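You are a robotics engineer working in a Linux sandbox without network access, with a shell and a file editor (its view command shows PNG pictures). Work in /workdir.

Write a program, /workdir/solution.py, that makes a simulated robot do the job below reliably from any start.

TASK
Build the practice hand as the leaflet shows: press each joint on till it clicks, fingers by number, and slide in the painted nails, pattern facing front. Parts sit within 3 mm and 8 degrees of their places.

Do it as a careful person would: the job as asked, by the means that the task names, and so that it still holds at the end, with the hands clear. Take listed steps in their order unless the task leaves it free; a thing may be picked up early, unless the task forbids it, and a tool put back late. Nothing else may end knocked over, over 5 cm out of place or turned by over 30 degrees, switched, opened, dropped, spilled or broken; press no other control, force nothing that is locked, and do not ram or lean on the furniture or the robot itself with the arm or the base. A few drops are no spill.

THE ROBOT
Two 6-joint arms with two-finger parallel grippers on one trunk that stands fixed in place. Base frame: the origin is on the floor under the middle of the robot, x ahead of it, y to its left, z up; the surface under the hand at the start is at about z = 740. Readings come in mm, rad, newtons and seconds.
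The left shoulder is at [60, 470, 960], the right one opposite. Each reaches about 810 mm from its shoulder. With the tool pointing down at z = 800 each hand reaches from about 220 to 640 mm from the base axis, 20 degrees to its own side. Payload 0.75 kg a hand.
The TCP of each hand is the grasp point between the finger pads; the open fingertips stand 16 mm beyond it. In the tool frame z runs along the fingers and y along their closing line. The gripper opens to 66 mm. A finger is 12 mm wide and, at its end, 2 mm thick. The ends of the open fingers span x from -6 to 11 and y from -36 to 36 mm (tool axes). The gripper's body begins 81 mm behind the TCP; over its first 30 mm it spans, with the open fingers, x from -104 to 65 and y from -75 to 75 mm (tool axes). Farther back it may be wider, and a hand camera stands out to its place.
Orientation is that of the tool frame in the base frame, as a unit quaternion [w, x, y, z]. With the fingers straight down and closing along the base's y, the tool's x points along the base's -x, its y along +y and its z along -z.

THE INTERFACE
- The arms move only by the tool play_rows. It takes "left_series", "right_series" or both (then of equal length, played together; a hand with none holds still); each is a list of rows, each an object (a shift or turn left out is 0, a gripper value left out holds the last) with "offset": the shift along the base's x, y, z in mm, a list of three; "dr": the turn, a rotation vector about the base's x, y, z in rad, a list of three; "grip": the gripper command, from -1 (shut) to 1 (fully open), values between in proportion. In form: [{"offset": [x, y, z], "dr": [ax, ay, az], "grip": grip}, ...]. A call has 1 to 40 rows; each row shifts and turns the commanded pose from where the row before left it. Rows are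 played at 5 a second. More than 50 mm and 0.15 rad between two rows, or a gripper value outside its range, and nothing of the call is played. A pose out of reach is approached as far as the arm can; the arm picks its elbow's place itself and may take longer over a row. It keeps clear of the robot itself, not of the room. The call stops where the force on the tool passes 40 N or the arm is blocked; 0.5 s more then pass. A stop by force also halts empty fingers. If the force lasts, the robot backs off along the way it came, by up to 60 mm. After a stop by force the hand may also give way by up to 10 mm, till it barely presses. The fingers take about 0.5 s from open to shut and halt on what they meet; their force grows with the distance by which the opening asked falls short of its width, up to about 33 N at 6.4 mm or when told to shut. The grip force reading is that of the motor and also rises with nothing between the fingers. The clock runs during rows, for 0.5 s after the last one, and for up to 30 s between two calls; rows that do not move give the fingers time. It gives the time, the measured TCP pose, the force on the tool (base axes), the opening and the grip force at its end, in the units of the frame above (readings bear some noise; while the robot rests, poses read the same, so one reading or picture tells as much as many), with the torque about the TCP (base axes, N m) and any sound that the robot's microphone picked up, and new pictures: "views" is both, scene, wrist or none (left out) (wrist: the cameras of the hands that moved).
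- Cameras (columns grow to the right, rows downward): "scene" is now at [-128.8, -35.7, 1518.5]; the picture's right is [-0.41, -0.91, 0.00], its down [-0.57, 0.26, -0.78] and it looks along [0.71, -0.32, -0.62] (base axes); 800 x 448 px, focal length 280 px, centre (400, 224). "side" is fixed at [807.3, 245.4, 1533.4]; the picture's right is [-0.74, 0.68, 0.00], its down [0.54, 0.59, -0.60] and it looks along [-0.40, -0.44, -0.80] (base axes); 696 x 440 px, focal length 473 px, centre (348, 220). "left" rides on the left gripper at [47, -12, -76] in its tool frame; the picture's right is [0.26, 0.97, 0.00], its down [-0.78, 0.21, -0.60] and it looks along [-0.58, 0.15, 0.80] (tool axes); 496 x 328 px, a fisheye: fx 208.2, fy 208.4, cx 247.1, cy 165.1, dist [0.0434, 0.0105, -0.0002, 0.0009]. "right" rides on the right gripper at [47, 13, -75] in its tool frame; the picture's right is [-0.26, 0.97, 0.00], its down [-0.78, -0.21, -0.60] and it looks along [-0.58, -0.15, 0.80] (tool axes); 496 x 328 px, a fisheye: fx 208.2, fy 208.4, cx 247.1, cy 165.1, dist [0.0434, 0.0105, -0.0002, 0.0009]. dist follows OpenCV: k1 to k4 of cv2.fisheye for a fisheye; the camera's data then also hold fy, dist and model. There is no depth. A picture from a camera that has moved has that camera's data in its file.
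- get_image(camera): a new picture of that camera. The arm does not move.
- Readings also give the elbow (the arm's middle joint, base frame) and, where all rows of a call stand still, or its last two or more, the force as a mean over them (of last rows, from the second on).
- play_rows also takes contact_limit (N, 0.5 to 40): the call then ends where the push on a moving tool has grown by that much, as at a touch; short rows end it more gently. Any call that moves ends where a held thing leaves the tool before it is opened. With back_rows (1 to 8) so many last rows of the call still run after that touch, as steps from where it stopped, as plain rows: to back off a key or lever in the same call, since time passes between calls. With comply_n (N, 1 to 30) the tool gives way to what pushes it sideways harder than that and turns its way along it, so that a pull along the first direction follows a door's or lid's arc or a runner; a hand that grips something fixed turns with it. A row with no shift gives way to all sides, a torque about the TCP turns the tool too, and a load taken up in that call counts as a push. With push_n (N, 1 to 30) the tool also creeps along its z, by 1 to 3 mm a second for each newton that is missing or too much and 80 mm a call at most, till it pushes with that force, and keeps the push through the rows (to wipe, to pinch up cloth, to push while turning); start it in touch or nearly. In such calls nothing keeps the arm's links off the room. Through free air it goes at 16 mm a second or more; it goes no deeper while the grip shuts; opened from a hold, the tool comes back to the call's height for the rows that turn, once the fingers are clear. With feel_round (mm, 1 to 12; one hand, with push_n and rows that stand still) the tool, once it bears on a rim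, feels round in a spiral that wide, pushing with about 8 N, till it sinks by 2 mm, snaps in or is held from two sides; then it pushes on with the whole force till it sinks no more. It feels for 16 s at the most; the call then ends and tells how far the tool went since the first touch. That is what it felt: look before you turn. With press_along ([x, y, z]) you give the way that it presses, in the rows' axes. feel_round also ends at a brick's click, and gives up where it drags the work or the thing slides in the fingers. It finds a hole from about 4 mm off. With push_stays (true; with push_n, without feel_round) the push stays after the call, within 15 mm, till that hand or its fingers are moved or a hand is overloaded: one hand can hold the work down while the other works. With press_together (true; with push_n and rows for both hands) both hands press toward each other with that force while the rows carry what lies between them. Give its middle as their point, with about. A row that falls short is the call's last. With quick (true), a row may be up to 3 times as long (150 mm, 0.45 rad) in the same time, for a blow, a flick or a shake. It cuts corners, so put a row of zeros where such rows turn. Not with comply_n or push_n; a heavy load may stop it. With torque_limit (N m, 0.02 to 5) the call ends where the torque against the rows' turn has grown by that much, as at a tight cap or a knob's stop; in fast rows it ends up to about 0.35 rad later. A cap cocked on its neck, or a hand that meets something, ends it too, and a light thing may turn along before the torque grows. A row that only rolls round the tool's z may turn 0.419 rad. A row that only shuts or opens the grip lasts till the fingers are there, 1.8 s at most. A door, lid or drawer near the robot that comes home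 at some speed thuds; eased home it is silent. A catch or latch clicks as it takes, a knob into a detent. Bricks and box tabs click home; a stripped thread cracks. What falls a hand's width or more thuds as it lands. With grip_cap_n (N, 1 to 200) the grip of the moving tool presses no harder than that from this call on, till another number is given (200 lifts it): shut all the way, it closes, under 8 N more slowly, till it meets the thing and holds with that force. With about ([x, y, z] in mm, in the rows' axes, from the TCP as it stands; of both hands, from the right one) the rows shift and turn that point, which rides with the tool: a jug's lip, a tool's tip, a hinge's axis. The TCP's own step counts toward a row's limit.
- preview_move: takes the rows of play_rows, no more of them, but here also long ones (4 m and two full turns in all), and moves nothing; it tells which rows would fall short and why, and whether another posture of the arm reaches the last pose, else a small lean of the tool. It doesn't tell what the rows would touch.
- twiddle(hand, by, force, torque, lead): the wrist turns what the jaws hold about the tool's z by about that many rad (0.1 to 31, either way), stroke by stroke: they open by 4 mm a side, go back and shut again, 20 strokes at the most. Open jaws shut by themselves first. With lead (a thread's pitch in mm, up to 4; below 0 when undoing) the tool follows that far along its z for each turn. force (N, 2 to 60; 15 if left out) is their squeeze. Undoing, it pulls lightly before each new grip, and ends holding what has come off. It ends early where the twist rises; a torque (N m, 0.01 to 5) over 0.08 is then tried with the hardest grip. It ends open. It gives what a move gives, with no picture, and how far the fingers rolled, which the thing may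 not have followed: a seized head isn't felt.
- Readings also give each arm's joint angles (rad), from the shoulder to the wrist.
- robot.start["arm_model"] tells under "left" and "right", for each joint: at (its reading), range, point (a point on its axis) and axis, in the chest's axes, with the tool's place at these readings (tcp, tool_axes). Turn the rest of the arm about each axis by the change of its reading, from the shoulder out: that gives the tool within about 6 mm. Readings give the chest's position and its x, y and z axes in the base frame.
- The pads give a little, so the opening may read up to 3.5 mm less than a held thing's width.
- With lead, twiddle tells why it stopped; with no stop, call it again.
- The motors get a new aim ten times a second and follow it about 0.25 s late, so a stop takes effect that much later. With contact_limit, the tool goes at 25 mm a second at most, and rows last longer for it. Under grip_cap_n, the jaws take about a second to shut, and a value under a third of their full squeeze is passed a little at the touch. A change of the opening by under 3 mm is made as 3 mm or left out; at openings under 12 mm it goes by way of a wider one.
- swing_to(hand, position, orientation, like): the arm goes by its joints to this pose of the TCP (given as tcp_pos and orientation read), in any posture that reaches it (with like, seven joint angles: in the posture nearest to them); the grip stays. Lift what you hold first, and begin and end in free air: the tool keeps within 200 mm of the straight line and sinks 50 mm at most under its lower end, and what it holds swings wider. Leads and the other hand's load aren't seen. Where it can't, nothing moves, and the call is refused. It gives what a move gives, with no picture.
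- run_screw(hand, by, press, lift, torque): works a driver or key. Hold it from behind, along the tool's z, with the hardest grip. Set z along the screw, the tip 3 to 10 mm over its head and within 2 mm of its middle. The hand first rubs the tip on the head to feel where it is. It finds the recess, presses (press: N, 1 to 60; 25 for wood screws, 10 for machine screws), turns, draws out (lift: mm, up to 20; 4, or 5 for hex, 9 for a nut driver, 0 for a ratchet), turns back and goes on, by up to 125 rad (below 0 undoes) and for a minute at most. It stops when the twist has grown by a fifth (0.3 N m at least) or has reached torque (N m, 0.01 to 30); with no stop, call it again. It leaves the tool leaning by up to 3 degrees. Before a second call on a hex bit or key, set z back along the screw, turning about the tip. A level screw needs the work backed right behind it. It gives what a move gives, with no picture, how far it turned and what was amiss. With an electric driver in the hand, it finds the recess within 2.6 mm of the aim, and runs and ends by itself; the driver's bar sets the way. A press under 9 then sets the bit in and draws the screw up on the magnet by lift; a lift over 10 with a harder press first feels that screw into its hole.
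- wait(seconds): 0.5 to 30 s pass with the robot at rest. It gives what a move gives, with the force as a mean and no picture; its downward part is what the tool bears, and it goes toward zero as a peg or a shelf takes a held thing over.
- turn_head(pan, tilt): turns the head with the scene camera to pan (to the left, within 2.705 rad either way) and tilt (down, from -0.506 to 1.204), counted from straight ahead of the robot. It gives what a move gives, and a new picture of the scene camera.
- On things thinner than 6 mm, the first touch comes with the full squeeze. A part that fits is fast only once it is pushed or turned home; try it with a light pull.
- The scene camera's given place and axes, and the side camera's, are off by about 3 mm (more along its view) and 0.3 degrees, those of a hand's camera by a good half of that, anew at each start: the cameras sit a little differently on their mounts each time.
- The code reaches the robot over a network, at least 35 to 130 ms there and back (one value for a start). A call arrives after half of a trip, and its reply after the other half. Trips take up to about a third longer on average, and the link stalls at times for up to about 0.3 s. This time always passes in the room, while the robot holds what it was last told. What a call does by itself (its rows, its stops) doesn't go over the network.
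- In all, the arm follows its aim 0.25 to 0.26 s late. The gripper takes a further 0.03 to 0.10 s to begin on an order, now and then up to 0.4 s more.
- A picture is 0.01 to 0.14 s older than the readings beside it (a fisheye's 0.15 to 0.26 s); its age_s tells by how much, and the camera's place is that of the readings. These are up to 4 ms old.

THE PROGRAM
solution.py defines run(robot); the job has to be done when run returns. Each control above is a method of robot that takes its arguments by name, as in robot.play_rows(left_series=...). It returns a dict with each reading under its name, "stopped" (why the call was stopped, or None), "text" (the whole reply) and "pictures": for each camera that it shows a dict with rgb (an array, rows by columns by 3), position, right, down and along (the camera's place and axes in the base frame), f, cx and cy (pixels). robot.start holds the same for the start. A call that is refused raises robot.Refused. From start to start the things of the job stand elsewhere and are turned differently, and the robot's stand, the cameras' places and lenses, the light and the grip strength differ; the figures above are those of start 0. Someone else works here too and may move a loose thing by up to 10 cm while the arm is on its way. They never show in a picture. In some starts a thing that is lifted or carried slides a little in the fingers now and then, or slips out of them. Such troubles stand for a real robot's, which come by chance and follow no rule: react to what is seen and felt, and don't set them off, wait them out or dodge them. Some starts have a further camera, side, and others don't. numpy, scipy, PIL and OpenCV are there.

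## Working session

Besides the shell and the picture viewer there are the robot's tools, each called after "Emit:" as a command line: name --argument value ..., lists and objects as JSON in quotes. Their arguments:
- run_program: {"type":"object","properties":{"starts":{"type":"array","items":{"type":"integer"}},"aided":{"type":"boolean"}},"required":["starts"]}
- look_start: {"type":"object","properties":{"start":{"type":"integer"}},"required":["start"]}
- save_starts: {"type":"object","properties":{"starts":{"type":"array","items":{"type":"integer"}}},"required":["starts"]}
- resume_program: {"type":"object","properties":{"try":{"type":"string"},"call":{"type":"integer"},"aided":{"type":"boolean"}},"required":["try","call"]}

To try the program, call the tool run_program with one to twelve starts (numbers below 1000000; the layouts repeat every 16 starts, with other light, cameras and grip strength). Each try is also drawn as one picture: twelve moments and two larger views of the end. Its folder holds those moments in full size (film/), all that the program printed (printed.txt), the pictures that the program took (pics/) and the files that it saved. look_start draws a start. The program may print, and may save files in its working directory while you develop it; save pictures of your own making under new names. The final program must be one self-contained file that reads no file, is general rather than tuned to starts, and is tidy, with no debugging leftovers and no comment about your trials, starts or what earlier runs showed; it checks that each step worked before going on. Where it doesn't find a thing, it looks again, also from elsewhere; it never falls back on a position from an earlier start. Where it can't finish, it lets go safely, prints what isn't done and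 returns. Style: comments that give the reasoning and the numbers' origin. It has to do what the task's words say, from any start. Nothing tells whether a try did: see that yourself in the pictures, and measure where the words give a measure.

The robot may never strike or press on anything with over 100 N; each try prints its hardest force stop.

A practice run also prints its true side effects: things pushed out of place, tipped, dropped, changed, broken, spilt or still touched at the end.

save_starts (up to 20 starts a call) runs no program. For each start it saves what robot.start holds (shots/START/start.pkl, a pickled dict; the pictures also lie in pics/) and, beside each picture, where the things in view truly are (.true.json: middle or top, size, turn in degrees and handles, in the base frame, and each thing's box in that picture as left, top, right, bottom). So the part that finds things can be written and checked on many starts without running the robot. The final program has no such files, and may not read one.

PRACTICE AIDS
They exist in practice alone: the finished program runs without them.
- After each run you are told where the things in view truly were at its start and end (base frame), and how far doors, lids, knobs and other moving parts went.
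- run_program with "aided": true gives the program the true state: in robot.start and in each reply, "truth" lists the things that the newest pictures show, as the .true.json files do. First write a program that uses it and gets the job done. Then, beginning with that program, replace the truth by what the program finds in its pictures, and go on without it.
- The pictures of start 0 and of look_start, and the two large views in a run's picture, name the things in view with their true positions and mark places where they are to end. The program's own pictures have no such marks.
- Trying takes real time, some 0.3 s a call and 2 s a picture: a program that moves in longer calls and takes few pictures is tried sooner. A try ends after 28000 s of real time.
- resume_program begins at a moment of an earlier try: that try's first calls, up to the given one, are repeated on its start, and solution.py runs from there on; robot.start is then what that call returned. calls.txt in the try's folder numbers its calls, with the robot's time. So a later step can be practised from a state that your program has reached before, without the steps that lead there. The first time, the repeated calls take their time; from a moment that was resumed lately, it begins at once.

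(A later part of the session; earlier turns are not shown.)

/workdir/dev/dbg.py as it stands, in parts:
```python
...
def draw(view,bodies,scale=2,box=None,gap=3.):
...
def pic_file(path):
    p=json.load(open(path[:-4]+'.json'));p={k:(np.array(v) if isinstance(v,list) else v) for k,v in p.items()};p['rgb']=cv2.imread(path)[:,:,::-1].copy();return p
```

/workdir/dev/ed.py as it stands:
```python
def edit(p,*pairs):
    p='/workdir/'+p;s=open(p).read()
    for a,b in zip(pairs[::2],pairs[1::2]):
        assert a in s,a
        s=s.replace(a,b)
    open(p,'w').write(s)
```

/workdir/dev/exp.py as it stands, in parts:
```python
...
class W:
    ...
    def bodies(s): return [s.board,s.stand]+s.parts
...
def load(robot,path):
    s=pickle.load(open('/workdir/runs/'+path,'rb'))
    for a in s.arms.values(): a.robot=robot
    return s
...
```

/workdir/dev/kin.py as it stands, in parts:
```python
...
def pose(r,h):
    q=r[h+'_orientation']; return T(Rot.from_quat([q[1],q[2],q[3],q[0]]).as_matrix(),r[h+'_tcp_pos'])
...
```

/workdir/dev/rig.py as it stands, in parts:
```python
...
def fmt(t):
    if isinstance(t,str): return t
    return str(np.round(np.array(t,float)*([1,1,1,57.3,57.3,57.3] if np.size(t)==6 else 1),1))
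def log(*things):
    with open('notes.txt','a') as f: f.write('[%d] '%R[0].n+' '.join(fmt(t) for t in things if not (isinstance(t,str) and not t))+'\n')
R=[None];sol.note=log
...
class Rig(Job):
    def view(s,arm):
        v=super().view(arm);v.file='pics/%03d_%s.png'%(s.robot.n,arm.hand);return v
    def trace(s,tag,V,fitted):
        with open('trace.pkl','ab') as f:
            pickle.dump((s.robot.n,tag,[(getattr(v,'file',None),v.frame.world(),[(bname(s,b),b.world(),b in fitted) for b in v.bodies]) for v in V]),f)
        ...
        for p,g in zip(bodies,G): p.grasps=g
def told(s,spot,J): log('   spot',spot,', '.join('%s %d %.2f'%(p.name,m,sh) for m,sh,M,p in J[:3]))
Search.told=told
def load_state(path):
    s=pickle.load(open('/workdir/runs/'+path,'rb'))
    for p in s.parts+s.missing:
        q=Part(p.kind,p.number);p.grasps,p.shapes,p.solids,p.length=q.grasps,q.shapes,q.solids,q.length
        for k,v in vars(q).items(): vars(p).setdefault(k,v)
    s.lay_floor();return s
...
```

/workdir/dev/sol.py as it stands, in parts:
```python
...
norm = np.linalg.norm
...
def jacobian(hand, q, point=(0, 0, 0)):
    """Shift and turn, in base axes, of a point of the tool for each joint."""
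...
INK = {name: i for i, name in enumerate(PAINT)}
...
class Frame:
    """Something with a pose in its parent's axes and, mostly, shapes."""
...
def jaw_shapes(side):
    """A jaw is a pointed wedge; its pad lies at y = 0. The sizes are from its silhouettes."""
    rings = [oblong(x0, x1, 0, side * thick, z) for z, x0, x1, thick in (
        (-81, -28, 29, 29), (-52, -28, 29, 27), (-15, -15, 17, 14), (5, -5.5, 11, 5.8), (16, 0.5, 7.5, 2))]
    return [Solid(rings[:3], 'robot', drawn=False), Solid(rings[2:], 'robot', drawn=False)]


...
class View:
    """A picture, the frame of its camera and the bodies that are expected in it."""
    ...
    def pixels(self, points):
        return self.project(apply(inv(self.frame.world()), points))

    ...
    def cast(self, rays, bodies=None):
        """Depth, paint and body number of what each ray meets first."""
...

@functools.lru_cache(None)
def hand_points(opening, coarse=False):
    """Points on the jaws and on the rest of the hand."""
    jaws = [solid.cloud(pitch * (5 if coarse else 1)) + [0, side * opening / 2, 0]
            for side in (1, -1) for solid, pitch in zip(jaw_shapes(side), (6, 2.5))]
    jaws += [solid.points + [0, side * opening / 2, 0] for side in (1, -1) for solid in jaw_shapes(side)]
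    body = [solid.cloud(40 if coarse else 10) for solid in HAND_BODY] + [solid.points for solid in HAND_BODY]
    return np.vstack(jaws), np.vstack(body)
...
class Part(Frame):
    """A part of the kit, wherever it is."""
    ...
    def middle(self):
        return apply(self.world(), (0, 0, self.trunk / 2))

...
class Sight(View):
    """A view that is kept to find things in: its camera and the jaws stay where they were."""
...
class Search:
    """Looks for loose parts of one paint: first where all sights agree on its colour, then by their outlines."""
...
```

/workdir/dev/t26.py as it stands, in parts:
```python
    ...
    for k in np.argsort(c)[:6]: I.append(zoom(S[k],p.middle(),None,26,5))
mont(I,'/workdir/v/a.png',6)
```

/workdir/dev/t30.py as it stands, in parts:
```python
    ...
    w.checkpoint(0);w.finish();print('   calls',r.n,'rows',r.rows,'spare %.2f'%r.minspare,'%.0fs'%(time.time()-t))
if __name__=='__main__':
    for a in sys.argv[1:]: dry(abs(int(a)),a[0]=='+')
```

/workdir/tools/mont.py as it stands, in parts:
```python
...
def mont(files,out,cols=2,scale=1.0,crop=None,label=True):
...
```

```bash
cd /workdir && cut -c1-200 runs/037_start4/notes.txt
```

```text
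[5]    look r board 187/261 stand 42/51 [-4.  -1.6 -3.3 -2.5 -0.8 -0.3] stand [0. 0. 0.]
[7]    look r board 138/211 stand 63/84 [ 1.4 -0.3 -0.4  0.4 -0.4 -0. ] stand [-0.4  0.4 -0.1]
[9]    look r board 118/169 stand 32/39 [-1.1  1.2 -1.3  0.2 -0.5  0.3] stand [ 0.1 -0.2 -0.1]
[11]    look r board 212/303 stand 54/70 [-0.4  1.1 -1.1  0.1 -0.3  0.1] stand [ 0.3 -0.9 -0. ]
[13]    look r board 137/140 stand 29/30 [ 0.1 -1.1  0.7  0.2  0.5  0.1] stand [-0.5  0.1 -0.1]
[15]    look r board 213/293 stand 44/44 [ 0.7 -0.4 -0.6 -0.1 -0.1 -0. ] stand [-0.5  0.6 -0.2]
[17]    look r board 133/169 [ 0.8  0.4  1.3  0.  -0.1 -0.1] stand [-0.5  0.6 -0.2]
[19]    look r board 136/217 stand 35/42 [ 1.9 -0.   2.2  0.1  0.5 -0.1] stand [-1.  -1.2  0.3]
[21]    look r board 155/249 stand 69/89 [-0.9  0.4  0.2 -0.3  0.1 -0. ] stand [-0.5  0.4  0.4]
[24]    look l board 87/94 stand 53/74 [-2.4  7.5  0.3 -3.   4.1  0.2] stand [-0.5  0.4  0.4]
[26]    look l board 94/133 stand 67/88 [-0.7  0.8  0.5 -0.1  0.1 -0.1] stand [-1.4 -0.1  0.7]
[28]    look l board 55/70 stand 88/112 [ 0.8  1.8  0.5 -0.1  0.  -0. ] stand [-1.6 -0.   1.2]
[30]    look l board 107/164 stand 62/75 [-0.   1.9  0.6 -0.1 -0.1 -0.1] stand [-1.6 -0.8  1.8]
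[32]    look l board 82/107 stand 71/91 [-0.8  0.4 -0.8 -0.2 -0.5  0.1] stand [-1.  -0.3  2.3]
[34]    look l board 49/52 stand 17/17 [ 0.2 -0.5  1.3 -0.4  0.1  0.2] stand [-1.3  0.7  2.2]
[36]    look l board 105/175 stand 81/100 [-0.1  0.2  0.1 -0.1 -0.  -0.1] stand [-1.1  0.1  2.3]
[36]    spot [496.  64.] cuff 402 0.89, cuff 283 0.78, cuff -62 0.40
[36] found cuff [495.6  65.  758.9]
[36]    spot [586. 126.] palm 744 0.83, palm 107 0.58
[36] found palm [585.  124.4 790.2]
[36]    spot [ 456. -316.] finger 3 253 0.90, finger 3 218 0.85, finger 3 215 0.85
[36]    spot [ 570. -210.] tip 188 0.91, tip 168 0.84, tip 157 0.83
[36]    spot [ 676. -248.] tip 193 0.93, tip 170 0.88, tip 153 0.83
[36]    spot [ 508. -362.] tip 254 0.93, tip 210 0.86, tip 208 0.86
[36]    spot [ 536. -238.] tip 272 0.97, finger 1 39 0.56, finger 5 -38 0.44
[36]    spot [ 536. -158.] tip 270 0.97, finger 1 47 0.57, finger 5 -65 0.39
[36]    spot [ 472. -158.] finger 2 255 0.85, finger 4 183 0.79, finger 5 -23 0.47
[36]    spot [ 376. -278.] finger 1 75 0.75, finger 1 85 0.72, finger 1 77 0.75
[36]    spot [790. -86.] finger 5 -63 0.24, finger 5 -66 0.23, finger 5 -72 0.19
[36]    spot [ 472. -198.] finger 4 325 0.96, finger 5 -23 0.47
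[36] found finger 3 [ 455.5 -316.1  756.7] lying
[36] found tip [ 569.4 -208.6  757. ] lying
[36] found tip [ 674.8 -247.1  749.7] lying
[36] found tip [ 507.6 -362.3  749.5] lying
[36] found tip [ 534.8 -237.5  765.9]
[36] found tip [ 534.8 -157.3  765.8]
[36] found finger 2 [ 471.5 -157.4  769.8]
[36] found finger 1 [ 374.9 -276.3  749.1] lying
[36] found finger 4 [ 471.5 -197.6  771.9]
[39]    look r board 146/170 stand 36/47 [-0.9 -0.6 -0.4 -0.2  0.1 -0.1] stand [0.  0.3 2.1]
[41]    look r board 77/77 stand 48/66 [ 0.1  0.   0.2 -0.  -0.1  0. ] stand [-0.2  0.7  2. ]
[43]    look r board 133/160 [-0.4  0.1  0.   0.1 -0.1  0.1] stand [-0.2  0.7  2. ]
[45]    look r board 62/77 [ 0.4  0.8 -0.2  0.2 -0.1 -0.1] stand [-0.2  0.7  2. ]
[47]    look r board 118/143 [-0.   0.4 -0.5  0.1 -0.2  0.1] stand [-0.2  0.7  2. ]
[49]    look r board 105/106 stand 64/86 [ 0.7 -0.6  0.   0.2 -0.1  0.1] stand [-1.1  0.2  1.3]
[51]    look r board 137/143 stand 47/73 [ 0.   0.5  0.5 -0.1 -0.2 -0.1] stand [-0.4  0.8  0.4]
[54]    look l board 154/170 stand 27/28 [-0.2  0.3  0.   0.1  0.1  0.1] stand [0.  0.1 0.2]
[56]    look l board 34/38 stand 61/82 [ 0.5  0.1 -0.4  0.  -0.1 -0. ] stand [-0.9  0.2  0.5]
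[58]    look l board 27/27 stand 27/27 [-0.3  0.1  0.1 -0.  -0.1 -0. ] stand [-0.6  0.5  0.4]
[60]    look l board 56/56 stand 17/22 [ 0.2 -1.3 -0.6 -0.1 -0.   0. ] stand [1.  0.6 0.4]
[62]    look l board 40/40 stand 68/82 [-0.4 -0.1  0.5 -0.1  0.2 -0.1] stand [ 0.4 -0.2  1.7]
[64]    look l board 50/55 stand 50/68 [ 0.5 -0.5 -0.5 -0.  -0.1 -0.1] stand [-0.6  0.9  2.7]
[64]    spot [782. -86.] finger 5 -136 0.19, finger 5 -137 0.19, finger 5 -139 0.19
[64] ===== cuff t=145
[67]    look r board 171/192 stand 41/49 [ 0.3 -0.1  0.2  0.1  0.1 -0.2] stand [0.  0.8 2.8]
[69]    look r board 119/128 stand 68/94 [ 0.1 -0.5 -0.3  0.   0.  -0.1] stand [-0.3  0.4  2.3]
[71]    look r board 110/130 stand 33/37 [-0.  -0.1 -0.6  0.  -0.2 -0. ] stand [-0.5  0.7  2.5]
[73]    look r board 186/239 stand 48/60 [-0.1  0.3 -0.5 -0.  -0.   0.1] stand [-0.4 -0.4  2.7]
[75]    look r board 136/139 stand 29/30 [-0.1 -0.4 -0.6 -0.   0.2 -0.1] stand [-0.4  0.1  3. ]
[77]    look r board 184/218 stand 32/33 [-0.2 -0.7  0.3  0.   0.  -0. ] stand [-1.8  0.3  3.4]
[79]    look r board 132/144 [ 0.3  0.2  1.1 -0.1  0.   0.1] stand [-1.8  0.3  3.4]
[81]    look r board 140/168 stand 38/44 [ 1.5 -0.1  1.2  0.1  0.4 -0.2] stand [-0.9 -1.1  4.1]
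[83]    look r board 108/129 stand 77/102 [-0.5  0.1 -0.5 -0.  -0.  -0.1] stand [-0.2  0.2  4.3]
[86]    look l board 73/77 stand 54/72 [ 0.2 -0.2 -0.2  0.  -0.  -0.1] stand [-0.4  0.4  4.9]
[88]    look l board 71/78 stand 78/99 [-0.1  0.2 -0.2  0.  -0.2  0. ] stand [-0.8 -0.1  4.9]
[90]    look l board 47/52 stand 87/109 [ 0.4  0.5  0.1  0.1  0.  -0. ] stand [-1.2  0.1  4.2]
[92]    look l board 82/92 stand 63/75 [-0.6  0.5  0.3 -0.   0.1 -0. ] stand [-0.3 -1.1  4.2]
[94]    look l board 62/67 stand 80/103 [-0.4  0.2 -0.3 -0.  -0.1  0.1] stand [-0.3 -0.   4.2]
[96]    look l board 48/48 stand 16/16 [-0.4 -0.2  0.2 -0.1  0.2  0. ] stand [-0.5  0.4  4.1]
[98]    look l board 80/86 stand 95/109 [-0.3  0.  -0.1  0.  -0.2  0.1] stand [-0.7 -0.1  4.3]
[98]    spot [790. -88.] finger 5 -73 0.20, finger 5 -75 0.18, finger 5 -87 0.13
[101]    look r board 145/172 stand 34/43 [-0.6 -0.1 -0.4 -0.   0.1 -0. ] stand [0.2 0.3 4.1]
[103]    look r board 79/79 stand 46/66 [-0.   0.1  0.1 -0.1  0.1  0. ] stand [-0.3  0.7  3.9]
[105]    look r board 135/159 [-0.3  0.1  0.2 -0.  -0.1  0. ] stand [-0.3  0.7  3.9]
[107]    look r board 61/77 [-0.2  0.3 -0.4  0.1  0.  -0.1] stand [-0.3  0.7  3.9]
[109]    look r board 115/144 [ 0.2  0.2 -0.5  0.1 -0.2  0.1] stand [-0.3  0.7  3.9]
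[111]    look r board 90/91 stand 70/94 [ 0.9 -0.2 -0.9  0.4 -0.1  0.2] stand [-0.9  0.3  2.4]
[113]    look r board 124/131 stand 40/54 [ 0.3  0.6  0.1 -0.4  0.  -0.4] stand [-0.1  0.9  2.4]
[116]    look l board 150/167 stand 29/29 [-0.1  0.2  0.1  0.   0.1  0. ] stand [-0.   0.1  2.5]
[118]    look l board 32/36 stand 64/84 [ 0.4 -0.  -0.4 -0.1 -0.1 -0. ] stand [-0.7  0.4  2.6]
[120]    look l board 27/27 stand 27/27 [-0.2  0.  -0.  -0.1 -0.   0. ] stand [-0.5  0.6  2.5]
[122]    look l board 55/55 stand 16/20 [ 0.4 -0.7 -0.4 -0.1 -0.1 -0.1] stand [0.6 0.5 2.3]
[124]    look l board 31/31 stand 70/88 [-0.3  0.1 -0.2 -0.1  0.1  0. ] stand [ 1.  -0.6  2.1]
[126]    look l board 36/41 stand 45/57 [ 0.4 -0.2 -0.4  0.  -0.   0. ] stand [-0.   0.6  1.9]
[126]    spot [790. -90.] finger 5 -146 0.19, finger 5 -152 0.18, finger 5 -158 0.16
[126] cuff [495.6  65.  758.9] left 3.0 az15 t30 [-1.   0.  21.7]
[128]    look l board 38/38 stand 48/71 [ 0.3 -0.2  0.5  0.1  0.1 -0. ] stand [-0.1  0.5  1.9]
[128]    locate cuff 107/121 [-0.5 -0.9  0.2  0.  -0.1  0.6]
[133] gripped 40.4 [ 1.1 -3.2 -0.3 -0.2  0.2  0.8] [-0.2 -0.9  2.1]
[135]    look l board 34/35 stand 55/69 [-0.1 -0.4 -0.4  0.3  0.1  0. ] stand [-0.1  0.3  1.9]
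[135]    locate cuff 106/133 [-0.9 -0.2  0.5 -0.2  0.6  0.6]
[135] in hand [ 0.2 -0.2 -1.1  0.1  0.3  0.1]
[137]    look l board 28/34 stand 20/24 [ 0.3 -0.3  0.1  0.1  0.2 -0.1] stand [-0.2  0.3  1.9]
[137]    locate cuff 93/133 [ 0.   0.  -0.1  0.2 -0.2 -0.5]
[140] put [ 0.8 -0.3  0.1 -0.2 -0.1  0.2] [-0.8  5.6  2.3] at [345.  -60.  750.8] az-29 t30
[142] cuff [345.  -60.  750.8] right 0.4 az149 t37 [ 2.  -0.  21.5]
[146]    look r board 35/35 [-0.3 -0.1 -0.3 -0.1  0.1 -0.1] stand [-0.2  0.3  1.9]
[146]    locate cuff 101/121 [ 1.6 -0.6  0.1  0.3  0.  -0.3]
[151] gripped 40.4 [-0.   0.7  0.4  0.3  0.2  0.7] [-2.3 -1.9  2.8]
[153]    look r board 35/35 [-0.2  0.   0.1  0.1  0.  -0. ] stand [-0.2  0.3  1.9]
[153]    locate cuff 103/129 [ 0.3 -0.3  0.1  0.2 -0.1  0.2]
[153] in hand [ 0.7  0.4 -0.2  0.3  0.4  0.4]
[155]    look r board 33/33 stand 80/108 [-0.4 -0.2 -0.7  0.2  0.1  0.2] stand [-0.6 -0.1  0.8]
[156] watch az-29 t72 185.0
[158]    look l board 48/71 stand 62/112 [ 0.6 -0.7  0.4 -0.  -0.3 -0.1] stand [-0.5  0.7  0.8]
[159]    locate cuff 138/175 [-0.2 -0.1 -0.2 -0.1 -0.   0.3]
[159]    look r board 79/105 stand 135/216 cuff 146/175 [ 0.7  0.3 -0.2  0.1  0.1  0.1] stand [-0.5  0.3  0.7]
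[159] miss [ 1.5  0.7  4.3  0.5 -0.5 -0.8]
[177]    look l board 49/73 stand 57/114 [-0.2 -0.3  0.3  0.  -0.1 -0.1] stand [-0.1  0.6  0.5]
[178]    locate cuff 157/171 [-0.2  0.  -0.1  0.1 -0.1  0.4]
[178]    look r board 79/106 stand 134/216 cuff 157/169 [ 0.3 -0.2  0.3 -0.   0.1  0.1] stand [-0.2  0.4  0.5]
[178] check [-0.5 -1.3 -0.3 -0.2  0.5 -1.6]
[179] to 39.0 [ 0.7 -0.2 36.9] [4.9 3.1 0.8]
[180] to 24.9 [ 0.5  0.1 28.3] [2.2 0.9 1.9]
[181] to 16.3 [ 0.4 -0.2 15.1] [ 0.  -0.3  1.6]
[182] to 3.1 [-0.1 -0.3  3. ] [-7.4 -4.6  1. ]
[183] bear 3.0 [ 0.4 -0.3  0.6] [2.8 1.4 2.2] [ 0.4 -0.7  1.3]
[184] eased [ 0.4 -0.6  3.3] [-0.5 -0.2 -0.4]
[184] on cuff [ 0.4 -0.6  3.3  0.5  0.5  1.7]
[187]    look l board 46/72 stand 44/68 [0.3 0.3 1.2 0.2 0.2 0.1] stand [-0.8 -0.2  0. ]
[187] ===== palm t=432
[191]    look r board 174/193 stand 39/45 [ 0.2  0.1  0.1 -0.1  0.1 -0.1] stand [0.  0.7 0.1]
[193]    look r board 118/129 stand 63/71 [ 0.2 -0.5 -0.1 -0.   0.  -0. ] stand [-0.3  0.4 -0.1]
[195]    look r board 112/130 stand 36/37 [-0.3 -0.4 -0.7  0.1 -0.1 -0. ] stand [-0.2  0.3  0. ]
[197]    look r board 186/239 stand 47/48 [-0.1  0.4 -0.1 -0.1 -0.1  0.1] stand [-0.8 -0.6  0.6]
[199]    look r board 136/138 stand 29/30 [-0.1 -0.4 -0.5  0.1  0.2 -0.1] stand [-0.3  0.1  0.7]
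[201]    look r board 191/222 stand 34/34 [-0.2  0.   0.3  0.1  0.   0.1] stand [-1.7  0.3  0.4]
[203]    look r board 134/143 [-0.1  0.2  1.1 -0.   0.  -0.1] stand [-1.7  0.3  0.4]
[205]    look r board 145/165 stand 39/42 [ 1.4 -0.1  1.8  0.1  0.4 -0.2] stand [-1.5 -1.4  0. ]
[207]    look r board 106/131 stand 70/81 [-0.7 -0.1 -0.3  0.  -0.1 -0. ] stand [-0.2  0.2 -0.7]
[210]    look l board 76/78 stand 48/51 [ 0.1  0.1 -0.  -0.1  0.1  0. ] stand [-0.2  0.2 -1.1]
[212]    look l board 69/78 stand 68/76 [-0.   0.3 -0.1  0.  -0.1 -0.1] stand [-0.3 -0.1 -0.6]
[214]    look l board 48/53 stand 81/92 [ 0.1  0.4 -0.1 -0.   0.   0. ] stand [-1.   0.1 -0.8]
[216]    look l board 81/91 stand 54/59 [-0.3  0.6  0.1  0.   0.   0.1] stand [-0.  -1.  -1.9]
[218]    look l board 63/68 stand 71/75 [-0.5  0.1 -0.1 -0.1 -0.   0. ] stand [-0.3 -0.  -2.2]
[220]    look l board 48/48 stand 15/15 [-0.6 -0.2  0.5 -0.1  0.1  0.1] stand [-0.2  0.4 -2.4]
[222]    look l board 81/87 stand 79/84 [-0.2  0.  -0.2 -0.1 -0.1 -0.1] stand [-0.3  0.  -3.2]
[222]    spot [790. -88.] finger 5 -69 0.21, finger 5 -77 0.19, finger 5 -83 0.16
[225]    look r board 147/172 stand 37/37 [-0.5 -0.2 -0.1  0.  -0.   0. ] stand [ 0.2  0.2 -3.7]
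[227]    look r board 76/76 stand 44/48 [ 0.1 -0.1  0.1 -0.1 -0.2 -0. ] stand [-0.4  0.6 -3.6]
[229]    look r board 138/159 [-0.  -0.1  0.   0.1 -0.   0. ] stand [-0.4  0.6 -3.6]
[231]    look r board 62/78 [-0.1  0.4 -0.8  0.  -0.  -0. ] stand [-0.4  0.6 -3.6]
[233]    look r board 117/145 [ 0.   0.5 -0.5  0.1 -0.1  0.1] stand [-0.4  0.6 -3.6]
[235]    look r board 89/90 stand 64/72 [ 1.  -0.4 -0.9  0.4 -0.1  0.3] stand [-1.   0.1 -3.6]
[237]    look r board 115/129 stand 34/42 [ 0.2  0.3  0.5 -0.3 -0.  -0.2] stand [-0.4  1.  -3.2]
[240]    look l board 157/166 stand 27/27 [0.3 0.2 0.4 0.  0.2 0.1] stand [-0.   0.  -3.2]
[242]    look l board 33/37 stand 59/62 [ 0.4  0.1 -0.4  0.  -0.1 -0. ] stand [-0.3  0.2 -3.1]
[244]    look l board 27/27 stand 25/25 [-0.   0.1 -0.1 -0.   0.  -0. ] stand [ 0.   0.6 -3. ]
[246]    look l board 55/55 stand 16/16 [ 0.  -0.6 -0.1 -0.1 -0.  -0.1] stand [ 0.9  0.3 -3.1]
[248]    look l board 33/33 stand 67/69 [-0.   0.1  0.2 -0.1  0.1 -0. ] stand [ 1.5 -0.4 -3.4]
[250]    look l board 41/41 stand 39/43 [ 0.3  0.1 -0.4  0.2 -0.   0.1] stand [-0.3  0.6 -3.8]
[250]    spot [790. -90.] finger 5 -137 0.18, finger 5 -150 0.19, finger 5 -153 0.17
[250] palm [585.  124.4 790.2] left 2.5 az0 t45 [-0.  -3.2 19.1]
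[252]    look l board 19/19 [ 0.4 -0.1  0.3 -0.1 -0.1  0. ] stand [-0.3  0.6 -3.8]
[252] gone palm [585.  124.4 790.2]
[254]    look l board 13/33 [-0.3  0.4  0.1  0.3  0.1 -0.1] stand [-0.3  0.6 -3.8]
[255] TEXT ['stopped in row 7 (left hand): the force on the tool passed its limit at 42 N (the readings are from after the stop); the commanded pose is now the measured one'] stopped in row 7 (left ha
[255] TROUBLE the left hand was stopped: stopped in row 7 (left hand): the force on the tool passed its limit at 42 N (the readings are from after the stop); the commanded pose is now the measured one
[257] ===== palm t=599
```

```bash
cd /workdir && cut -c1-200 runs/037_start3/notes.txt | awk '/=====/{p=1} p'
```

```text
[64] ===== cuff t=148
[67]    look r board 168/199 stand 46/56 [ 0.3  0.2  0.3 -0.   0.1 -0.2] stand [-0.   0.7  2.3]
[69]    look r board 134/155 stand 68/93 [ 0.4 -0.2 -0.  -0.1  0.1  0.1] stand [-0.4  0.4  2. ]
[71]    look r board 113/138 stand 27/30 [ 0.  -0.6 -0.8  0.1 -0.1  0.1] stand [-0.2  0.   1.6]
[73]    look r board 199/247 stand 55/63 [-0.7  0.6 -0.9 -0.  -0.1  0. ] stand [ 0.1 -0.7  2.2]
[75]    look r board 133/134 stand 29/30 [ 0.  -0.6 -0.3  0.1  0.1  0. ] stand [-0.4  0.3  2. ]
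[77]    look r board 176/216 stand 36/36 [ 0.4 -0.5 -0.2  0.1  0.1 -0. ] stand [-0.9  0.6  1.9]
[79]    look r board 108/125 [ 0.1 -0.2  0.6  0.   0.1 -0. ] stand [-0.9  0.6  1.9]
[81]    look r board 154/171 stand 37/43 [ 1.2 -0.1  1.5  0.   0.3 -0.1] stand [-1.3 -1.1  2.1]
[83]    look r board 110/146 stand 78/100 [-0.5 -0.3 -0.   0.  -0.   0. ] stand [0.1 0.1 2.5]
[86]    look l board 67/72 stand 49/69 [ 0.4 -0.3 -0.2 -0.1 -0.   0. ] stand [0.  0.4 2.8]
[88]    look l board 75/89 stand 79/100 [ 0.1  0.3 -0.4  0.1 -0.2  0.1] stand [-1.  -0.1  2.6]
[90]    look l board 43/51 stand 77/104 [ 0.1  0.3 -0.1 -0.   0.   0.1] stand [-1.   0.3  2.5]
[92]    look l board 97/106 stand 53/75 [-0.5  0.5  0.2  0.1  0.1  0. ] stand [-0.5 -0.7  2.8]
[94]    look l board 59/61 stand 81/103 [ 0.1  0.1 -0.2 -0.1 -0.3  0.1] stand [-0.7  0.   2.2]
[96]    look l board 49/49 stand 17/17 [-0.5  0.1  0.5  0.   0.2  0.1] stand [-0.5  0.   2.3]
[98]    look l board 82/98 stand 89/111 [-0.2  0.3 -0.2  0.1 -0.2  0.1] stand [-1.  -0.   2.4]
[101]    look r board 150/178 stand 36/44 [-0.4 -0.  -0.1 -0.   0.1 -0. ] stand [-0.   0.4  2.5]
[103]    look r board 81/81 stand 49/66 [-0.2  0.2  0.1 -0.1 -0.  -0. ] stand [-0.3  0.6  2.5]
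[105]    look r board 140/170 [-0.3 -0.2 -0.2  0.1  0.   0. ] stand [-0.3  0.6  2.5]
[107]    look r board 59/75 [-0.3  0.3 -0.3  0.1 -0.1 -0.1] stand [-0.3  0.6  2.5]
[109]    look r board 115/151 [ 0.2  0.9 -0.8 -0.  -0.3 -0.1] stand [-0.3  0.6  2.5]
[111]    look r board 84/84 stand 68/91 [ 0.9 -0.7 -1.   0.4 -0.2  0.3] stand [-0.7  0.1  0.4]
[113]    look r board 117/128 stand 37/49 [-0.1  0.2  0.2 -0.2 -0.  -0.2] stand [-0.2  0.9  0.6]
[116]    look l board 139/171 stand 27/27 [ 0.2 -0.1 -0.  -0.1  0.2  0.1] stand [-0.4  0.2  0.4]
[118]    look l board 32/35 stand 57/76 [ 0.1 -0.1 -0.2 -0.1 -0.1  0. ] stand [-1.   0.4  0.3]
[120]    look l board 27/27 stand 25/25 [-0.2  0.2 -0.1 -0.  -0.   0. ] stand [-0.3  0.6  0.3]
[122]    look l board 56/56 stand 15/20 [ 0.  -0.8 -0.4 -0.1 -0.  -0. ] stand [0.9 0.3 0.2]
[124]    look l board 30/31 stand 67/89 [-0.3 -0.  -0.2 -0.2  0.2  0.1] stand [ 0.8 -0.3  0.5]
[126]    look l board 25/31 stand 40/53 [-0.6 -0.2 -0.1 -0.   0.1 -0.3] stand [ 0.5 -1.3  0.6]
[126] cuff [492.2 122.2 758.6] left 2.8 az-13 t0 [-3.5 -0.  21. ]
[128]    look l board 38/38 [-0.7  0.   0.4  0.1  0.2  0. ] stand [ 0.5 -1.3  0.6]
[128]    locate cuff 121/124 [ 1.2 -0.5  0.2 -0.   0.2 -0.1]
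[137] gripped 40.3 [ 0.4 -0.2  0.6  0.1  0.5 -0.1] [-0.1 -0.6  1.3]
[139]    look l board 27/27 [-0.1 -0.1 -0.   0.  -0.   0.1] stand [ 0.5 -1.3  0.6]
[139]    locate cuff 144/150 [ 0.5 -0.1  1.1  0.3 -0.2 -0. ]
[139] in hand [ 0.3  0.2 -0.5  0.8  0.3 -0.1]
[141]    look l board 12/12 [-0.2 -0.  -0.3 -0.   0.1  0.1] stand [ 0.5 -1.3  0.6]
[141]    locate cuff 128/149 [ 0.1 -0.1  0.1 -0.4 -0.1 -0.5]
[144] put [ 0.4 -0.9  0.6 -0.1  0.1 -0.2] [-4.5  5.9  3. ] at [390.   40.  750.8] az59 t1
[146] cuff [390.   40.  750.8] right 0.3 az14 t37 [ 2.  -0.  21.5]
[150]    look r board 43/60 stand 22/26 [-1.   0.  -1.8 -0.2 -0.1  0. ] stand [ 0.5 -1.2  0.6]
[150]    locate cuff 81/110 [-0.3  1.1  0.   0.  -0.2  0.1]
[155] gripped 40.3 [-0.4 -0.2 -0.1  0.7 -0.3 -0.6] [-0.9  0.3  3.6]
[157]    look r board 30/32 [-0.2  0.2  0.1  0.1 -0.1  0.1] stand [ 0.5 -1.2  0.6]
[157]    locate cuff 75/122 [-1.  -0.5 -0.4  0.6  0.7  0.6]
[157] in hand [-0.8  0.7  1.   0.3 -0.2 -1.6]
[159]    look r board 32/32 stand 76/108 [ 0.1 -0.3 -0.4  0.   0.2  0.2] stand [-0.1 -0.2  1. ]
[160] watch az-29 t72 185.0
[162]    look l board 40/78 stand 65/110 [ 0.4 -0.2  2.1  0.1 -0.1  0.2] stand [-1.4 -0.8  0.5]
[163]    locate cuff 136/171 [ 0.2 -0.2 -0.1 -0.5 -0.6 -0.5]
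[163]    look r board 73/111 stand 144/210 cuff 136/170 [-0.5  1.3 -0.1  0.1  0.  -0.1] stand [-1.1 -0.4  0.5]
[163] miss [ 4.2 -0.6  5.6  1.  -1.6 -0.3]
[165]    look l board 44/79 stand 63/108 [-0.2  0.   0.4 -0.   0.1 -0. ] stand [-1.3 -0.8  0.1]
[166]    locate cuff 131/168 [ 0.4 -0.1  0.2 -0.1 -0.1  0.1]
[166]    look r board 76/111 stand 135/211 cuff 131/168 [-0.1  0.1  0.2 -0.  -0.1 -0. ] stand [-1.2 -0.5  0.1]
[166] miss [-1.   2.8  1.5  0.1  0.  -0.2]
[184]    look l board 44/79 stand 69/111 [-0.1 -0.   0.1  0.   0.1 -0. ] stand [-1.1 -0.5 -0. ]
[185]    locate cuff 141/170 [-0.  -0.   0.  -0.1 -0.1  0.1]
[185]    look r board 77/113 stand 146/211 cuff 142/170 [ 0.2 -0.2  0.  -0.1  0.   0.1] stand [-1.  -0.5 -0. ]
[185] check [ 0.4  0.5  1.5  0.2  0.6 -0.5]
[186] to 39.0 [-1.   0.7 40.9] [3.4 0.1 2.6]
[187] to 28.9 [-0.8  1.8 40.5] [-3.8 -4.5 12. ]
[188] bear 3.0 [ 1.6 -0.7 34.6] [-6.4 -3.3  2.1] [-0.8 -0.1  0.5]
[189] eased [ 0.6  0.6 34.2] [7.4 4.3 0.2]
[190]    look l board 43/80 stand 58/98 [-0.2  0.1  0.2  0.   0.   0. ] stand [-1.4 -0.6 -0.1]
[191]    locate cuff 136/169 [ 0.1  0.1  0.   0.3 -0.   0. ]
[191]    look r board 83/121 stand 141/198 cuff 140/169 [-0.   0.4  0.1 -0.2  0.  -0. ] stand [-1.3 -0.5 -0.1]
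[191] no click [ 0.4  0.6 34.2  0.7 -0.4  0.3]
[191] TROUBLE the cuff did not go home
[193] ===== cuff t=451
[196]    look r board 34/34 stand 78/103 [ 0.5 -0.1 -0.2  0.1  0.1  0.1] stand [-1.1 -0.1 -0.7]
[197] watch az-29 t72 185.0
[199]    look l board 46/84 stand 70/111 [-0.   0.3  0.9  0.2  0.2  0. ] stand [-1.2 -0.4 -0.9]
[200]    locate cuff 133/168 [-0.1 -0.1 -0.1 -0.4  0.1 -0.2]
[200]    look r board 79/116 stand 150/220 cuff 126/168 [-0.4 -0.3  0.1  0.1 -0.2 -0. ] stand [-1.3 -0.2 -1. ]
[200] miss [-1.4 -1.3 -6.9 -0.6  0.4 -0.2]
[202]    look l board 46/84 stand 70/110 [-0.1  0.5  0.2  0.   0.   0.1] stand [-1.3 -0.3 -1.2]
[203]    locate cuff 135/172 [ 0.5 -0.2  0.2 -0.2 -0.1  0.5]
[203]    look r board 79/117 stand 140/214 cuff 135/171 [-0.  -0.   0.2  0.1 -0.1 -0. ] stand [-1.2 -0.2 -1.2]
[203] miss [ 2.   0.6 -0.4  0.  -0.4 -0.8]
[221]    look l board 49/83 stand 70/113 [-0.1 -0.2  0.1 -0.1 -0.1 -0.1] stand [-1.4 -0.3 -1.4]
[222]    locate cuff 135/168 [-0.5  0.2 -0.2  0.5 -0.1 -0.1]
[222]    look r board 86/119 stand 141/214 cuff 135/169 [-0.2  0.1 -0.1 -0.   0.1  0.2] stand [-1.4 -0.3 -1.5]
[222] check [-0.4 -0.3  0.1  0.6 -0.7 -1.1]
[223] to 39.0 [ 1.3 -0.8 37.5] [4.7 2.6 0.3]
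[224] to 25.5 [ 1.  -0.  27.5] [-12.2 -10.5   4.8]
[225] to 15.5 [ 0.5 -0.2 15.5] [-7.2 -8.3  4.2]
[226] to 3.5 [ 0.5 -0.   2. ] [-8.7 -7.4  4.4]
[227] bear 3.0 [0.6 0.2 0.7] [5.9 3.7 3.9] [-0.2  0.4  1.2]
[228] eased [ 1.1 -0.1  0.8] [ 7.4  4.2 -0.7]
[228] on cuff [ 1.1 -0.1  0.8 -0.4 -0.4  1.2]
[231]    look l board 44/79 stand 45/71 [-0.1 -0.2 -0.2 -0.  -0.1 -0. ] stand [-2.2 -0.2 -1.4]
[231] ===== palm t=517
[235]    look r board 162/198 stand 45/48 [ 0.1  0.1  0.3 -0.1  0.1 -0.2] stand [-0.4  1.  -1.6]
[237]    look r board 136/157 stand 62/72 [ 0.2 -0.6 -0.2 -0.  -0.2 -0.1] stand [-0.6  0.6 -0.7]
[239]    look r board 115/138 stand 30/31 [-0.2 -0.5 -0.5  0.2 -0.2 -0. ] stand [-0.8  0.5 -0.7]
[241]    look r board 205/245 stand 48/49 [-0.5  0.7 -1.  -0.1 -0.1 -0. ] stand [-0.3 -0.5 -0.8]
[243]    look r board 135/136 stand 29/29 [ 0.  -0.7 -0.3 -0.   0.1 -0. ] stand [-0.8  0.3 -0.7]
[245]    look r board 181/219 stand 38/38 [ 0.1 -0.5  0.3  0.1  0.   0. ] stand [-1.3  0.5 -0.5]
[247]    look r board 110/124 [-0.3 -0.1  0.8  0.   0.1 -0.1] stand [-1.3  0.5 -0.5]
[249]    look r board 156/173 stand 37/42 [ 0.8 -0.1  1.1  0.1  0.3 -0. ] stand [-1.1 -1.  -0.2]
[251]    look r board 106/146 stand 67/76 [-0.5 -0.  -0.1  0.  -0.1  0. ] stand [-0.2  0.3 -0.5]
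[254]    look l board 71/77 stand 49/54 [ 0.6 -0.1 -0.2 -0.1 -0.   0.1] stand [-0.3  0.3 -0.7]
[256]    look l board 77/89 stand 70/81 [ 0.   0.4 -0.2  0.  -0.1 -0. ] stand [-1.2  0.2 -1. ]
[258]    look l board 43/51 stand 77/86 [ 0.3  0.5  0.2 -0.1 -0.   0. ] stand [-1.5  0.3 -1.2]
[260]    look l board 95/105 stand 53/56 [-0.8  0.7  0.4  0.1  0.  -0.1] stand [-0.5 -0.5 -1.6]
[262]    look l board 58/62 stand 71/76 [-0.2  0.1 -0.2 -0.  -0.1  0.1] stand [-0.7  0.2 -2.1]
[264]    look l board 47/47 stand 13/13 [-0.2  0.1  0.7  0.1  0.1  0.1] stand [-0.5 -0.2 -2.4]
[266]    look l board 84/99 stand 78/83 [-0.1  0.1 -0.5  0.  -0.2  0.1] stand [-1.1  0.3 -2.8]
[269]    look r board 146/175 stand 34/35 [-0.1 -0.1  0.  -0.   0.  -0. ] stand [-0.3  0.6 -2.9]
[271]    look r board 87/88 stand 42/48 [-0.1  0.   0.2 -0.1 -0.1 -0. ] stand [-0.9  0.7 -2.8]
[273]    look r board 142/170 [-0.4  0.  -0.1 -0.  -0.  -0.1] stand [-0.9  0.7 -2.8]
[275]    look r board 56/74 [-0.3  0.5 -0.5  0.1 -0.  -0. ] stand [-0.9  0.7 -2.8]
[277]    look r board 113/151 [-0.   1.  -1.1 -0.  -0.2  0.1] stand [-0.9  0.7 -2.8]
[279]    look r board 89/89 stand 64/69 [ 0.6 -0.6 -0.7  0.3 -0.1  0.3] stand [-1.2  0.1 -2.5]
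[281]    look r board 115/127 stand 35/38 [ 0.1  0.1  0.6 -0.2 -0.  -0.2] stand [-0.6  0.9 -2.4]
[284]    look l board 145/172 stand 29/29 [ 0.1  0.2  0.2 -0.1  0.2  0.1] stand [-0.7  0.3 -2.2]
[286]    look l board 31/36 stand 59/61 [ 0.1 -0.1 -0.4 -0.  -0.  -0. ] stand [-0.9  0.5 -2.3]
[288]    look l board 27/27 stand 26/26 [ 0.   0.1 -0.   0.1 -0.   0.1] stand [-0.3  0.7 -2.3]
[290]    look l board 55/55 stand 15/15 [ 0.1 -1.1 -0.5 -0.2 -0.   0. ] stand [ 0.7  0.7 -2.2]
[292]    look l board 28/30 stand 67/67 [-0.3  0.  -0.2 -0.2  0.2 -0. ] stand [ 0.9 -0.3 -2.3]
[294]    look l board 35/44 stand 36/42 [-0.1 -0.2 -0.2 -0.  -0.  -0. ] stand [-0.   0.  -2.5]
[294] palm [592.6 123.4 790.3] left 2.5 az0 t45 [-0.  -3.2 19.1]
[296]    look l board 19/19 [ 0.3 -0.   0.3 -0.1 -0.1  0.1] stand [-0.   0.  -2.5]
[296] gone palm [592.6 123.4 790.3]
[298]    look l board 11/31 [-0.2  0.2 -0.  -0.   0.1  0.1] stand [-0.   0.  -2.5]
[299] TEXT ['stopped in row 7 (left hand): the force on the tool passed its limit at 45 N (the readings are from after the stop); the commanded pose is now the measured one'] stopped in row 7 (left ha
[299] TROUBLE the left hand was stopped: stopped in row 7 (left hand): the force on the tool passed its limit at 45 N (the readings are from after the stop); the commanded pose is now the measured one
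[301] ===== palm t=685
```

```bash
cd /workdir && cat > dev/off.py <<'E'
"""offline access to a run's traces"""
from rig import *
class N: n=0
R[0]=N;sol.note=lambda *a:print(*[fmt(t) for t in a]);Search.told=lambda s,spot,J:print('   spot',spot,', '.join('%s %d %.2f'%(p.name,m,sh) for m,sh,M,p in J[:3]))
def stream(path):
    out=[]
    with open('/workdir/runs/'+path,'rb') as f:
        while True:
            try: out.append(pickle.load(f))
            except EOFError: return out
def body(name,M):
    if name[:3]=='jaw': b=Frame(M,None,jaw_shapes(int(name[3:])))
    elif name in('board','stand'): b=Frame(M,None,{'board':board_shapes,'stand':stand_shapes}[name]())
    else:
        k=name.split();b=Part(k[0],int(k[1]) if k[1:] else 0);b.pose=M
    b.name=name;return b
def views(run,entry):
    B=[body(n,M) for n,M,f in entry[2][0][2]];fitted=[b for b,(n,M,f) in zip(B,entry[2][0][2]) if f]
    V=[]
    for file,cam,_ in entry[2]:
        v=View(pic_file('/workdir/runs/%s/%s'%(run,picname(run,file))),Frame(cam),B);v.file=file;V.append(v)
    return V,fitted
def picname(run,file):
    if os.path.exists('/workdir/runs/%s/%s'%(run,file)): return file
    base=int(open('/workdir/runs/%s/notes.txt'%run).readline().split(']')[0][1:]);n=int(file.split('/')[1].split('_')[0])
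    return 'pics/%03d_%s'%(n-base,file.split('_')[-1])
def sights(run,a,b):
    S=[]
    for e in stream(run+'/trace.pkl'):
        if a<=e[0]<=b and e[1]=='look' and len(e[2])==1:
            (v,),_=views(run,e);S.append(Sight(v,v.bodies[:2],v.bodies[-4:]));S[-1].file=v.file
    return S
def show(run,calls,out='/workdir/v/a.png',tag=None,scale=2,cols=2,zoom=None):
    I=[]
    for e in stream(run+'/trace.pkl'):
        if e[0] in calls and tag in(None,e[1]):
            V,F=views(run,e)
            for v in V:
                if zoom:
                    u=v.pixels(F[-1].middle()[None] if hasattr(F[-1],'middle') else F[-1].pose[None,:3,3])[0];im=draw(v,F,scale,(u[0]-zoom,u[1]-zoom,u[0]+zoom,u[1]+zoom),2.)
                else: im=draw(v,F,scale)
                cv2.putText(im,'%d %s'%(e[0],e[1]),(2,12),0,.45,(0,255,255),1);I.append(im)
    mont(I,out,cols)
if __name__=='__main__':
    import argparse
    p=argparse.ArgumentParser();p.add_argument('run');p.add_argument('calls',type=int,nargs='+');p.add_argument('-t');p.add_argument('-s',type=float,default=1.5);p.add_argument('-c',type=int,default=2);p.add_argument('-z',type=int)
    a=p.parse_args();show(a.run,a.calls,tag=a.t,scale=a.s,cols=a.c,zoom=a.z)
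E
cat > dev/t31.py <<'E'
from off import *
run='037_start4';w=load_state(run+'/s0064.pkl');S=sights(run,0,36)
for s in S:
    d,p,_=s.cast(s.beams);logs=np.log(cv2.GaussianBlur(s.image,(0,0),.8)+2)[::2,::2].reshape(-1,3);h=logs[:,[0,2]]-logs[:,[1]]
    m=(p==INK['board'])&(s.depth>0);t=(p==INK['table'])&(s.depth>0)&(d<350);print(s.file,m.sum(),np.median(h[m],0),np.median(h[t],0),np.exp(np.median(logs[m,1])).round())
f=w.missing[0];se=Search(S,w.board,w.stand,w.parts,'skin')
k=norm(se.places-(471.5,-237.5),axis=1)<8
for lev in range(3):
    idx=np.nonzero(k)[0]+lev*len(se.places)
    print(lev,[(round(float(sh[idx].mean()),1),round(float(wt[idx].mean()),1)) for sh,_,wt in se.samples])
E
python dev/t31.py
```

```text
Traceback (most recent call last):
  File "/workdir/dev/t31.py", line 2, in <module>
    run='037_start4';w=load_state(run+'/s0064.pkl');S=sights(run,0,36)
                                                      ~~~~~~^^^^^^^^^^
  File "/workdir/dev/off.py", line 31, in sights
    (v,),_=views(run,e);S.append(Sight(v,v.bodies[:2],v.bodies[-4:]));S[-1].file=v.file
           ~~~~~^^^^^^^
  File "/workdir/dev/off.py", line 21, in views
    v=View(pic_file('/workdir/runs/%s/%s'%(run,picname(run,file))),Frame(cam),B);v.file=file;V.append(v)
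           ~~~~~~~~^^^^^^^^^^^^^^^^^^^^^^^^^^^^^^^^^^^^^^^^^^^^^^^
  File "/workdir/dev/dbg.py", line 36, in pic_file
    p=json.load(open(path[:-4]+'.json'));p={k:(np.array(v) if isinstance(v,list) else v) for k,v in p.items()};p['rgb']=cv2.imread(path)[:,:,::-1].copy();return p
                ~~~~^^^^^^^^^^^^^^^^^^^
FileNotFoundError: [Errno 2] No such file or directory: '/workdir/runs/037_start4/pics/002_right.json'
```

```bash
cd /workdir && ls runs/037_start4/pics | grep png | head -12 | tr '\n' ' '; ls runs/037_start4/pics | grep png | tail -5| tr '\n' ' ';  ls runs/035_start4/pics | grep png | tr '\n' ' '; head -3 runs/035_start4/calls.txt;  head -5 runs/037_start4/calls.txt; du -sh runs; df -h /workdir | tail -1
```

```text
000_left.png 000_right.png 000_scene.png 000_side.png 004_scene.png 006_right.png 009_right.png 011_right.png 014_right.png 017_right.png 020_right.png 022_right.png 287_left.png 289_left.png 291_left.png 294_left.png 296_left.png 375_right.png 376_left.png 377_right.png 381_left.png 382_right.png 386_left.png 387_right.png 392_scene.png 393_side.png 394_right.png 395_left.png 398_scene.png 399_side.png 400_right.png 401_left.png 1 3.8 s play_rows
2 6.0 s play_rows
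3 6.7 s play_rows
1 3.0 s play_rows
2 6.6 s play_rows
3 7.8 s turn_head
4 11.9 s play_rows
5 12.6 s play_rows
860M	runs
/dev/vda        252G  2.7G   79G   4% /
```

```bash
cd /workdir && python - <<'E'
import sys;sys.path.insert(0,'/workdir/dev')
from ed import edit
s=open('dev/off.py').read()
a=s.index('def picname');b=s.index('def sights')
s=s[:a]+'''@functools.lru_cache(None)
def picmap(run):
    C=[n for n,k,kw,r in stream(run+'/calls.pkl') if kw.get('views') or k in('turn_head','get_image')]
    F=sorted((f for f in os.listdir('/workdir/runs/%s/pics'%run) if f.endswith('.png') and f[:4]!='000_'),key=lambda f:int(f.split('_')[0]))
    return dict(zip(C[::-1],F[::-1])) if len(C)<=len(F) else dict(zip(C,F))
def picname(run,file): return 'pics/'+picmap(run)[int(file.split('/')[1].split('_')[0])]
'''+s[b:]
open('dev/off.py','w').write(s)
E
python dev/t31.py
```

```text
pics/005_right.png 7746 [-0.07  0.05] [-0.    0.02] 94.0
pics/007_right.png 6493 [-0.07  0.05] [-0.    0.02] 101.0
pics/009_right.png 5282 [-0.07  0.05] [-0.    0.02] 99.0
pics/011_right.png 7962 [-0.06  0.05] [0.   0.02] 100.0
pics/013_right.png 5395 [-0.07  0.05] [0.01 0.01] 95.0
pics/015_right.png 7301 [-0.07  0.05] [0.01 0.01] 110.0
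pics/017_right.png 4475 [-0.07  0.05] [0.   0.02] 95.0
pics/019_right.png 7367 [-0.07  0.05] [-0.    0.02] 95.0
pics/021_right.png 6298 [-0.06  0.04] [-0.01  0.02] 102.0
pics/024_left.png 8344 [-0.02  0.01] [ 0.05 -0.02] 99.0
pics/026_left.png 7272 [-0.02  0.  ] [ 0.05 -0.02] 92.0
pics/028_left.png 7309 [-0.02  0.01] [ 0.04 -0.01] 100.0
pics/030_left.png 6871 [-0.   -0.01] [ 0.05 -0.02] 91.0
pics/032_left.png 8144 [-0.02  0.01] [ 0.05 -0.02] 99.0
pics/034_left.png 6857 [-0.01  0.  ] [ 0.05 -0.02] 99.0
pics/036_left.png 6979 [-0.02  0.  ] [ 0.05 -0.02] 106.0
0 [(0.8, 1.0), (0.9, 0.1), (0.6, 0.9), (1.0, 0.9), (0.6, 0.0), (0.5, 1.0), (0.0, 0.0), (1.0, 0.8), (0.4, 0.9), (0.0, 0.0), (0.0, 0.0), (0.0, 0.0), (0.9, 0.0), (0.8, 0.0), (0.0, 0.0), (0.9, 0.0)]
1 [(0.7, 1.0), (0.7, 0.4), (0.6, 1.0), (1.0, 0.8), (0.6, 0.0), (0.8, 1.0), (0.0, 0.0), (1.0, 0.9), (0.9, 0.9), (0.0, 0.0), (0.0, 0.0), (0.0, 0.0), (0.9, 0.0), (1.0, 0.0), (0.0, 0.0), (1.0, 0.0)]
2 [(0.5, 1.0), (0.4, 0.9), (0.6, 1.0), (0.3, 0.2), (0.6, 0.0), (0.3, 1.0), (0.0, 0.0), (0.2, 0.9), (0.2, 1.0), (0.0, 0.0), (0.0, 0.0), (0.0, 0.0), (0.0, 0.0), (0.0, 0.0), (0.0, 0.0), (0.0, 0.0)]
```

```bash
cd /workdir && cat > dev/t32.py <<'E'
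from off import *
run,a,b,h=sys.argv[1],int(sys.argv[2]),int(sys.argv[3]),sys.argv[4];prev=None
for n,k,kw,r in stream(run+'/calls.pkl'):
    if a<=n<=b and h+'_series' in kw:
        q=np.delete(r[h+'_joint angles'],2);p=np.array(r[h+'_tcp_pos']);ask=sum(np.array(x.get('offset',[0,0,0])) for x in kw[h+'_series'])
        if prev: 
            J=jacobian(h,q);print(n,'ask',ask.round(1),'got',(p-prev[1]).round(1),'dq ask',(np.linalg.solve(J,np.r_[ask,0,0,0])*1000).round(),'got',((q-prev[0])*1000).round())
        prev=q,p
print(q)
E
python dev/t32.py 037_start4 159 177 right
```

```text
160 ask [ -0.   -0.2 -10.4] got [ 1.2  0.8 -1.6] dq ask [ -0.  14.   9.   9. -17. -17.] got [  0.   0.   9.   8. -17. -18.]
161 ask [-0.1 -0.6 -3. ] got [-0.1 -0.3 -1.9] dq ask [-1.  2.  6.  3. -6. -7.] got [-2.  0.  7.  6. -7. -7.]
162 ask [-0.1 -0.4 -3.3] got [ 0.3 -0.5 -1.1] dq ask [-0.  3.  5.  3. -6. -7.] got [ 0.  0.  5.  3. -6. -7.]
163 ask [-3.4  4.8  2. ] got [-0.3 -0.4 -1.8] dq ask [10. -5.  3. -3. -5. 11.] got [ 0.  0.  6.  0. -5.  0.]
164 ask [ 1.7  1.5 -4.5] got [0.9 0.7 0.8] dq ask [  1.  17. -18.  -0.   0.   1.] got [ 0.  2. -4.  0. -2.  0.]
165 ask [ 1.9  1.7 27.4] got [ 1.6  0.9 14.5] dq ask [  1. -22. -52. -26.  57.  53.] got [  0.  -2. -52. -28.  53.  54.]
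166 ask [-4.6 -1.6 -8.8] got [ -3.4  -2.1 -10.2] dq ask [  2. -11.  52.  16. -33. -29.] got [  0.  -7.  50.  16. -35. -24.]
167 ask [ -0.4   0.4 -11.2] got [ 1.1  1.4 -1.3] dq ask [  1.  15.   9.  10. -19. -18.] got [  2.   0.   9.  10. -19. -19.]
168 ask [ 3.  -5.6 -7.4] got [-0.6  0.4 -1.6] dq ask [-11.   9.   8.   9.  -6. -23.] got [  0.   0.   7.   9.  -6. -21.]
169 ask [ 0.3 -1.  -2.8] got [-0.1 -0.1 -1. ] dq ask [-2.  3.  5.  3. -4. -7.] got [ 0.  0.  4.  4. -5. -7.]
170 ask [2.6 0.2 2.4] got [-0.2 -1.  -0.4] dq ask [ -2.   8. -23.  -6.  13.  10.] got [-2.  4. -6. -2. 11.  0.]
171 ask [ 2.6  1.4 19.4] got [ 2.9  1.2 14.7] dq ask [ -0. -10. -47. -21.  45.  42.] got [ -2.  -2. -50. -23.  43.  42.]
172 ask [-7.4  4.1 -0.7] got [-1.1 -1.9 -8.7] dq ask [ 13. -20.  42.   6. -25.  -5.] got [  0.   2.  26.   2. -21.   0.]
173 ask [-1.3  1.  -4.9] got [-0.8  1.1 -2.4] dq ask [  3.   4.   9.   5. -12.  -7.] got [  4.   0.   9.   3. -10.   0.]
174 ask [-0.5 -0.1 -4.6] got [-1.2 -0.2 -3.5] dq ask [ 0.  4.  7.  5. -9. -9.] got [  0.  -2.  14.   7. -11. -13.]
175 ask [ 6.3 -4.5 -7.6] got [0.  0.5 0.9] dq ask [-13.  26. -24.   3.   6. -12.] got [  0.   0.  -2.   4.   0. -12.]
176 ask [ 1.2 -0.3 -1.7] got [ 1.1  0.7 -1.6] dq ask [-1.  7. -7. -0.  1. -1.] got [  0.   9. -11.   0.   4.  -2.]
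[ 0.55  0.96  0.9   0.7   1.   -1.35]
```

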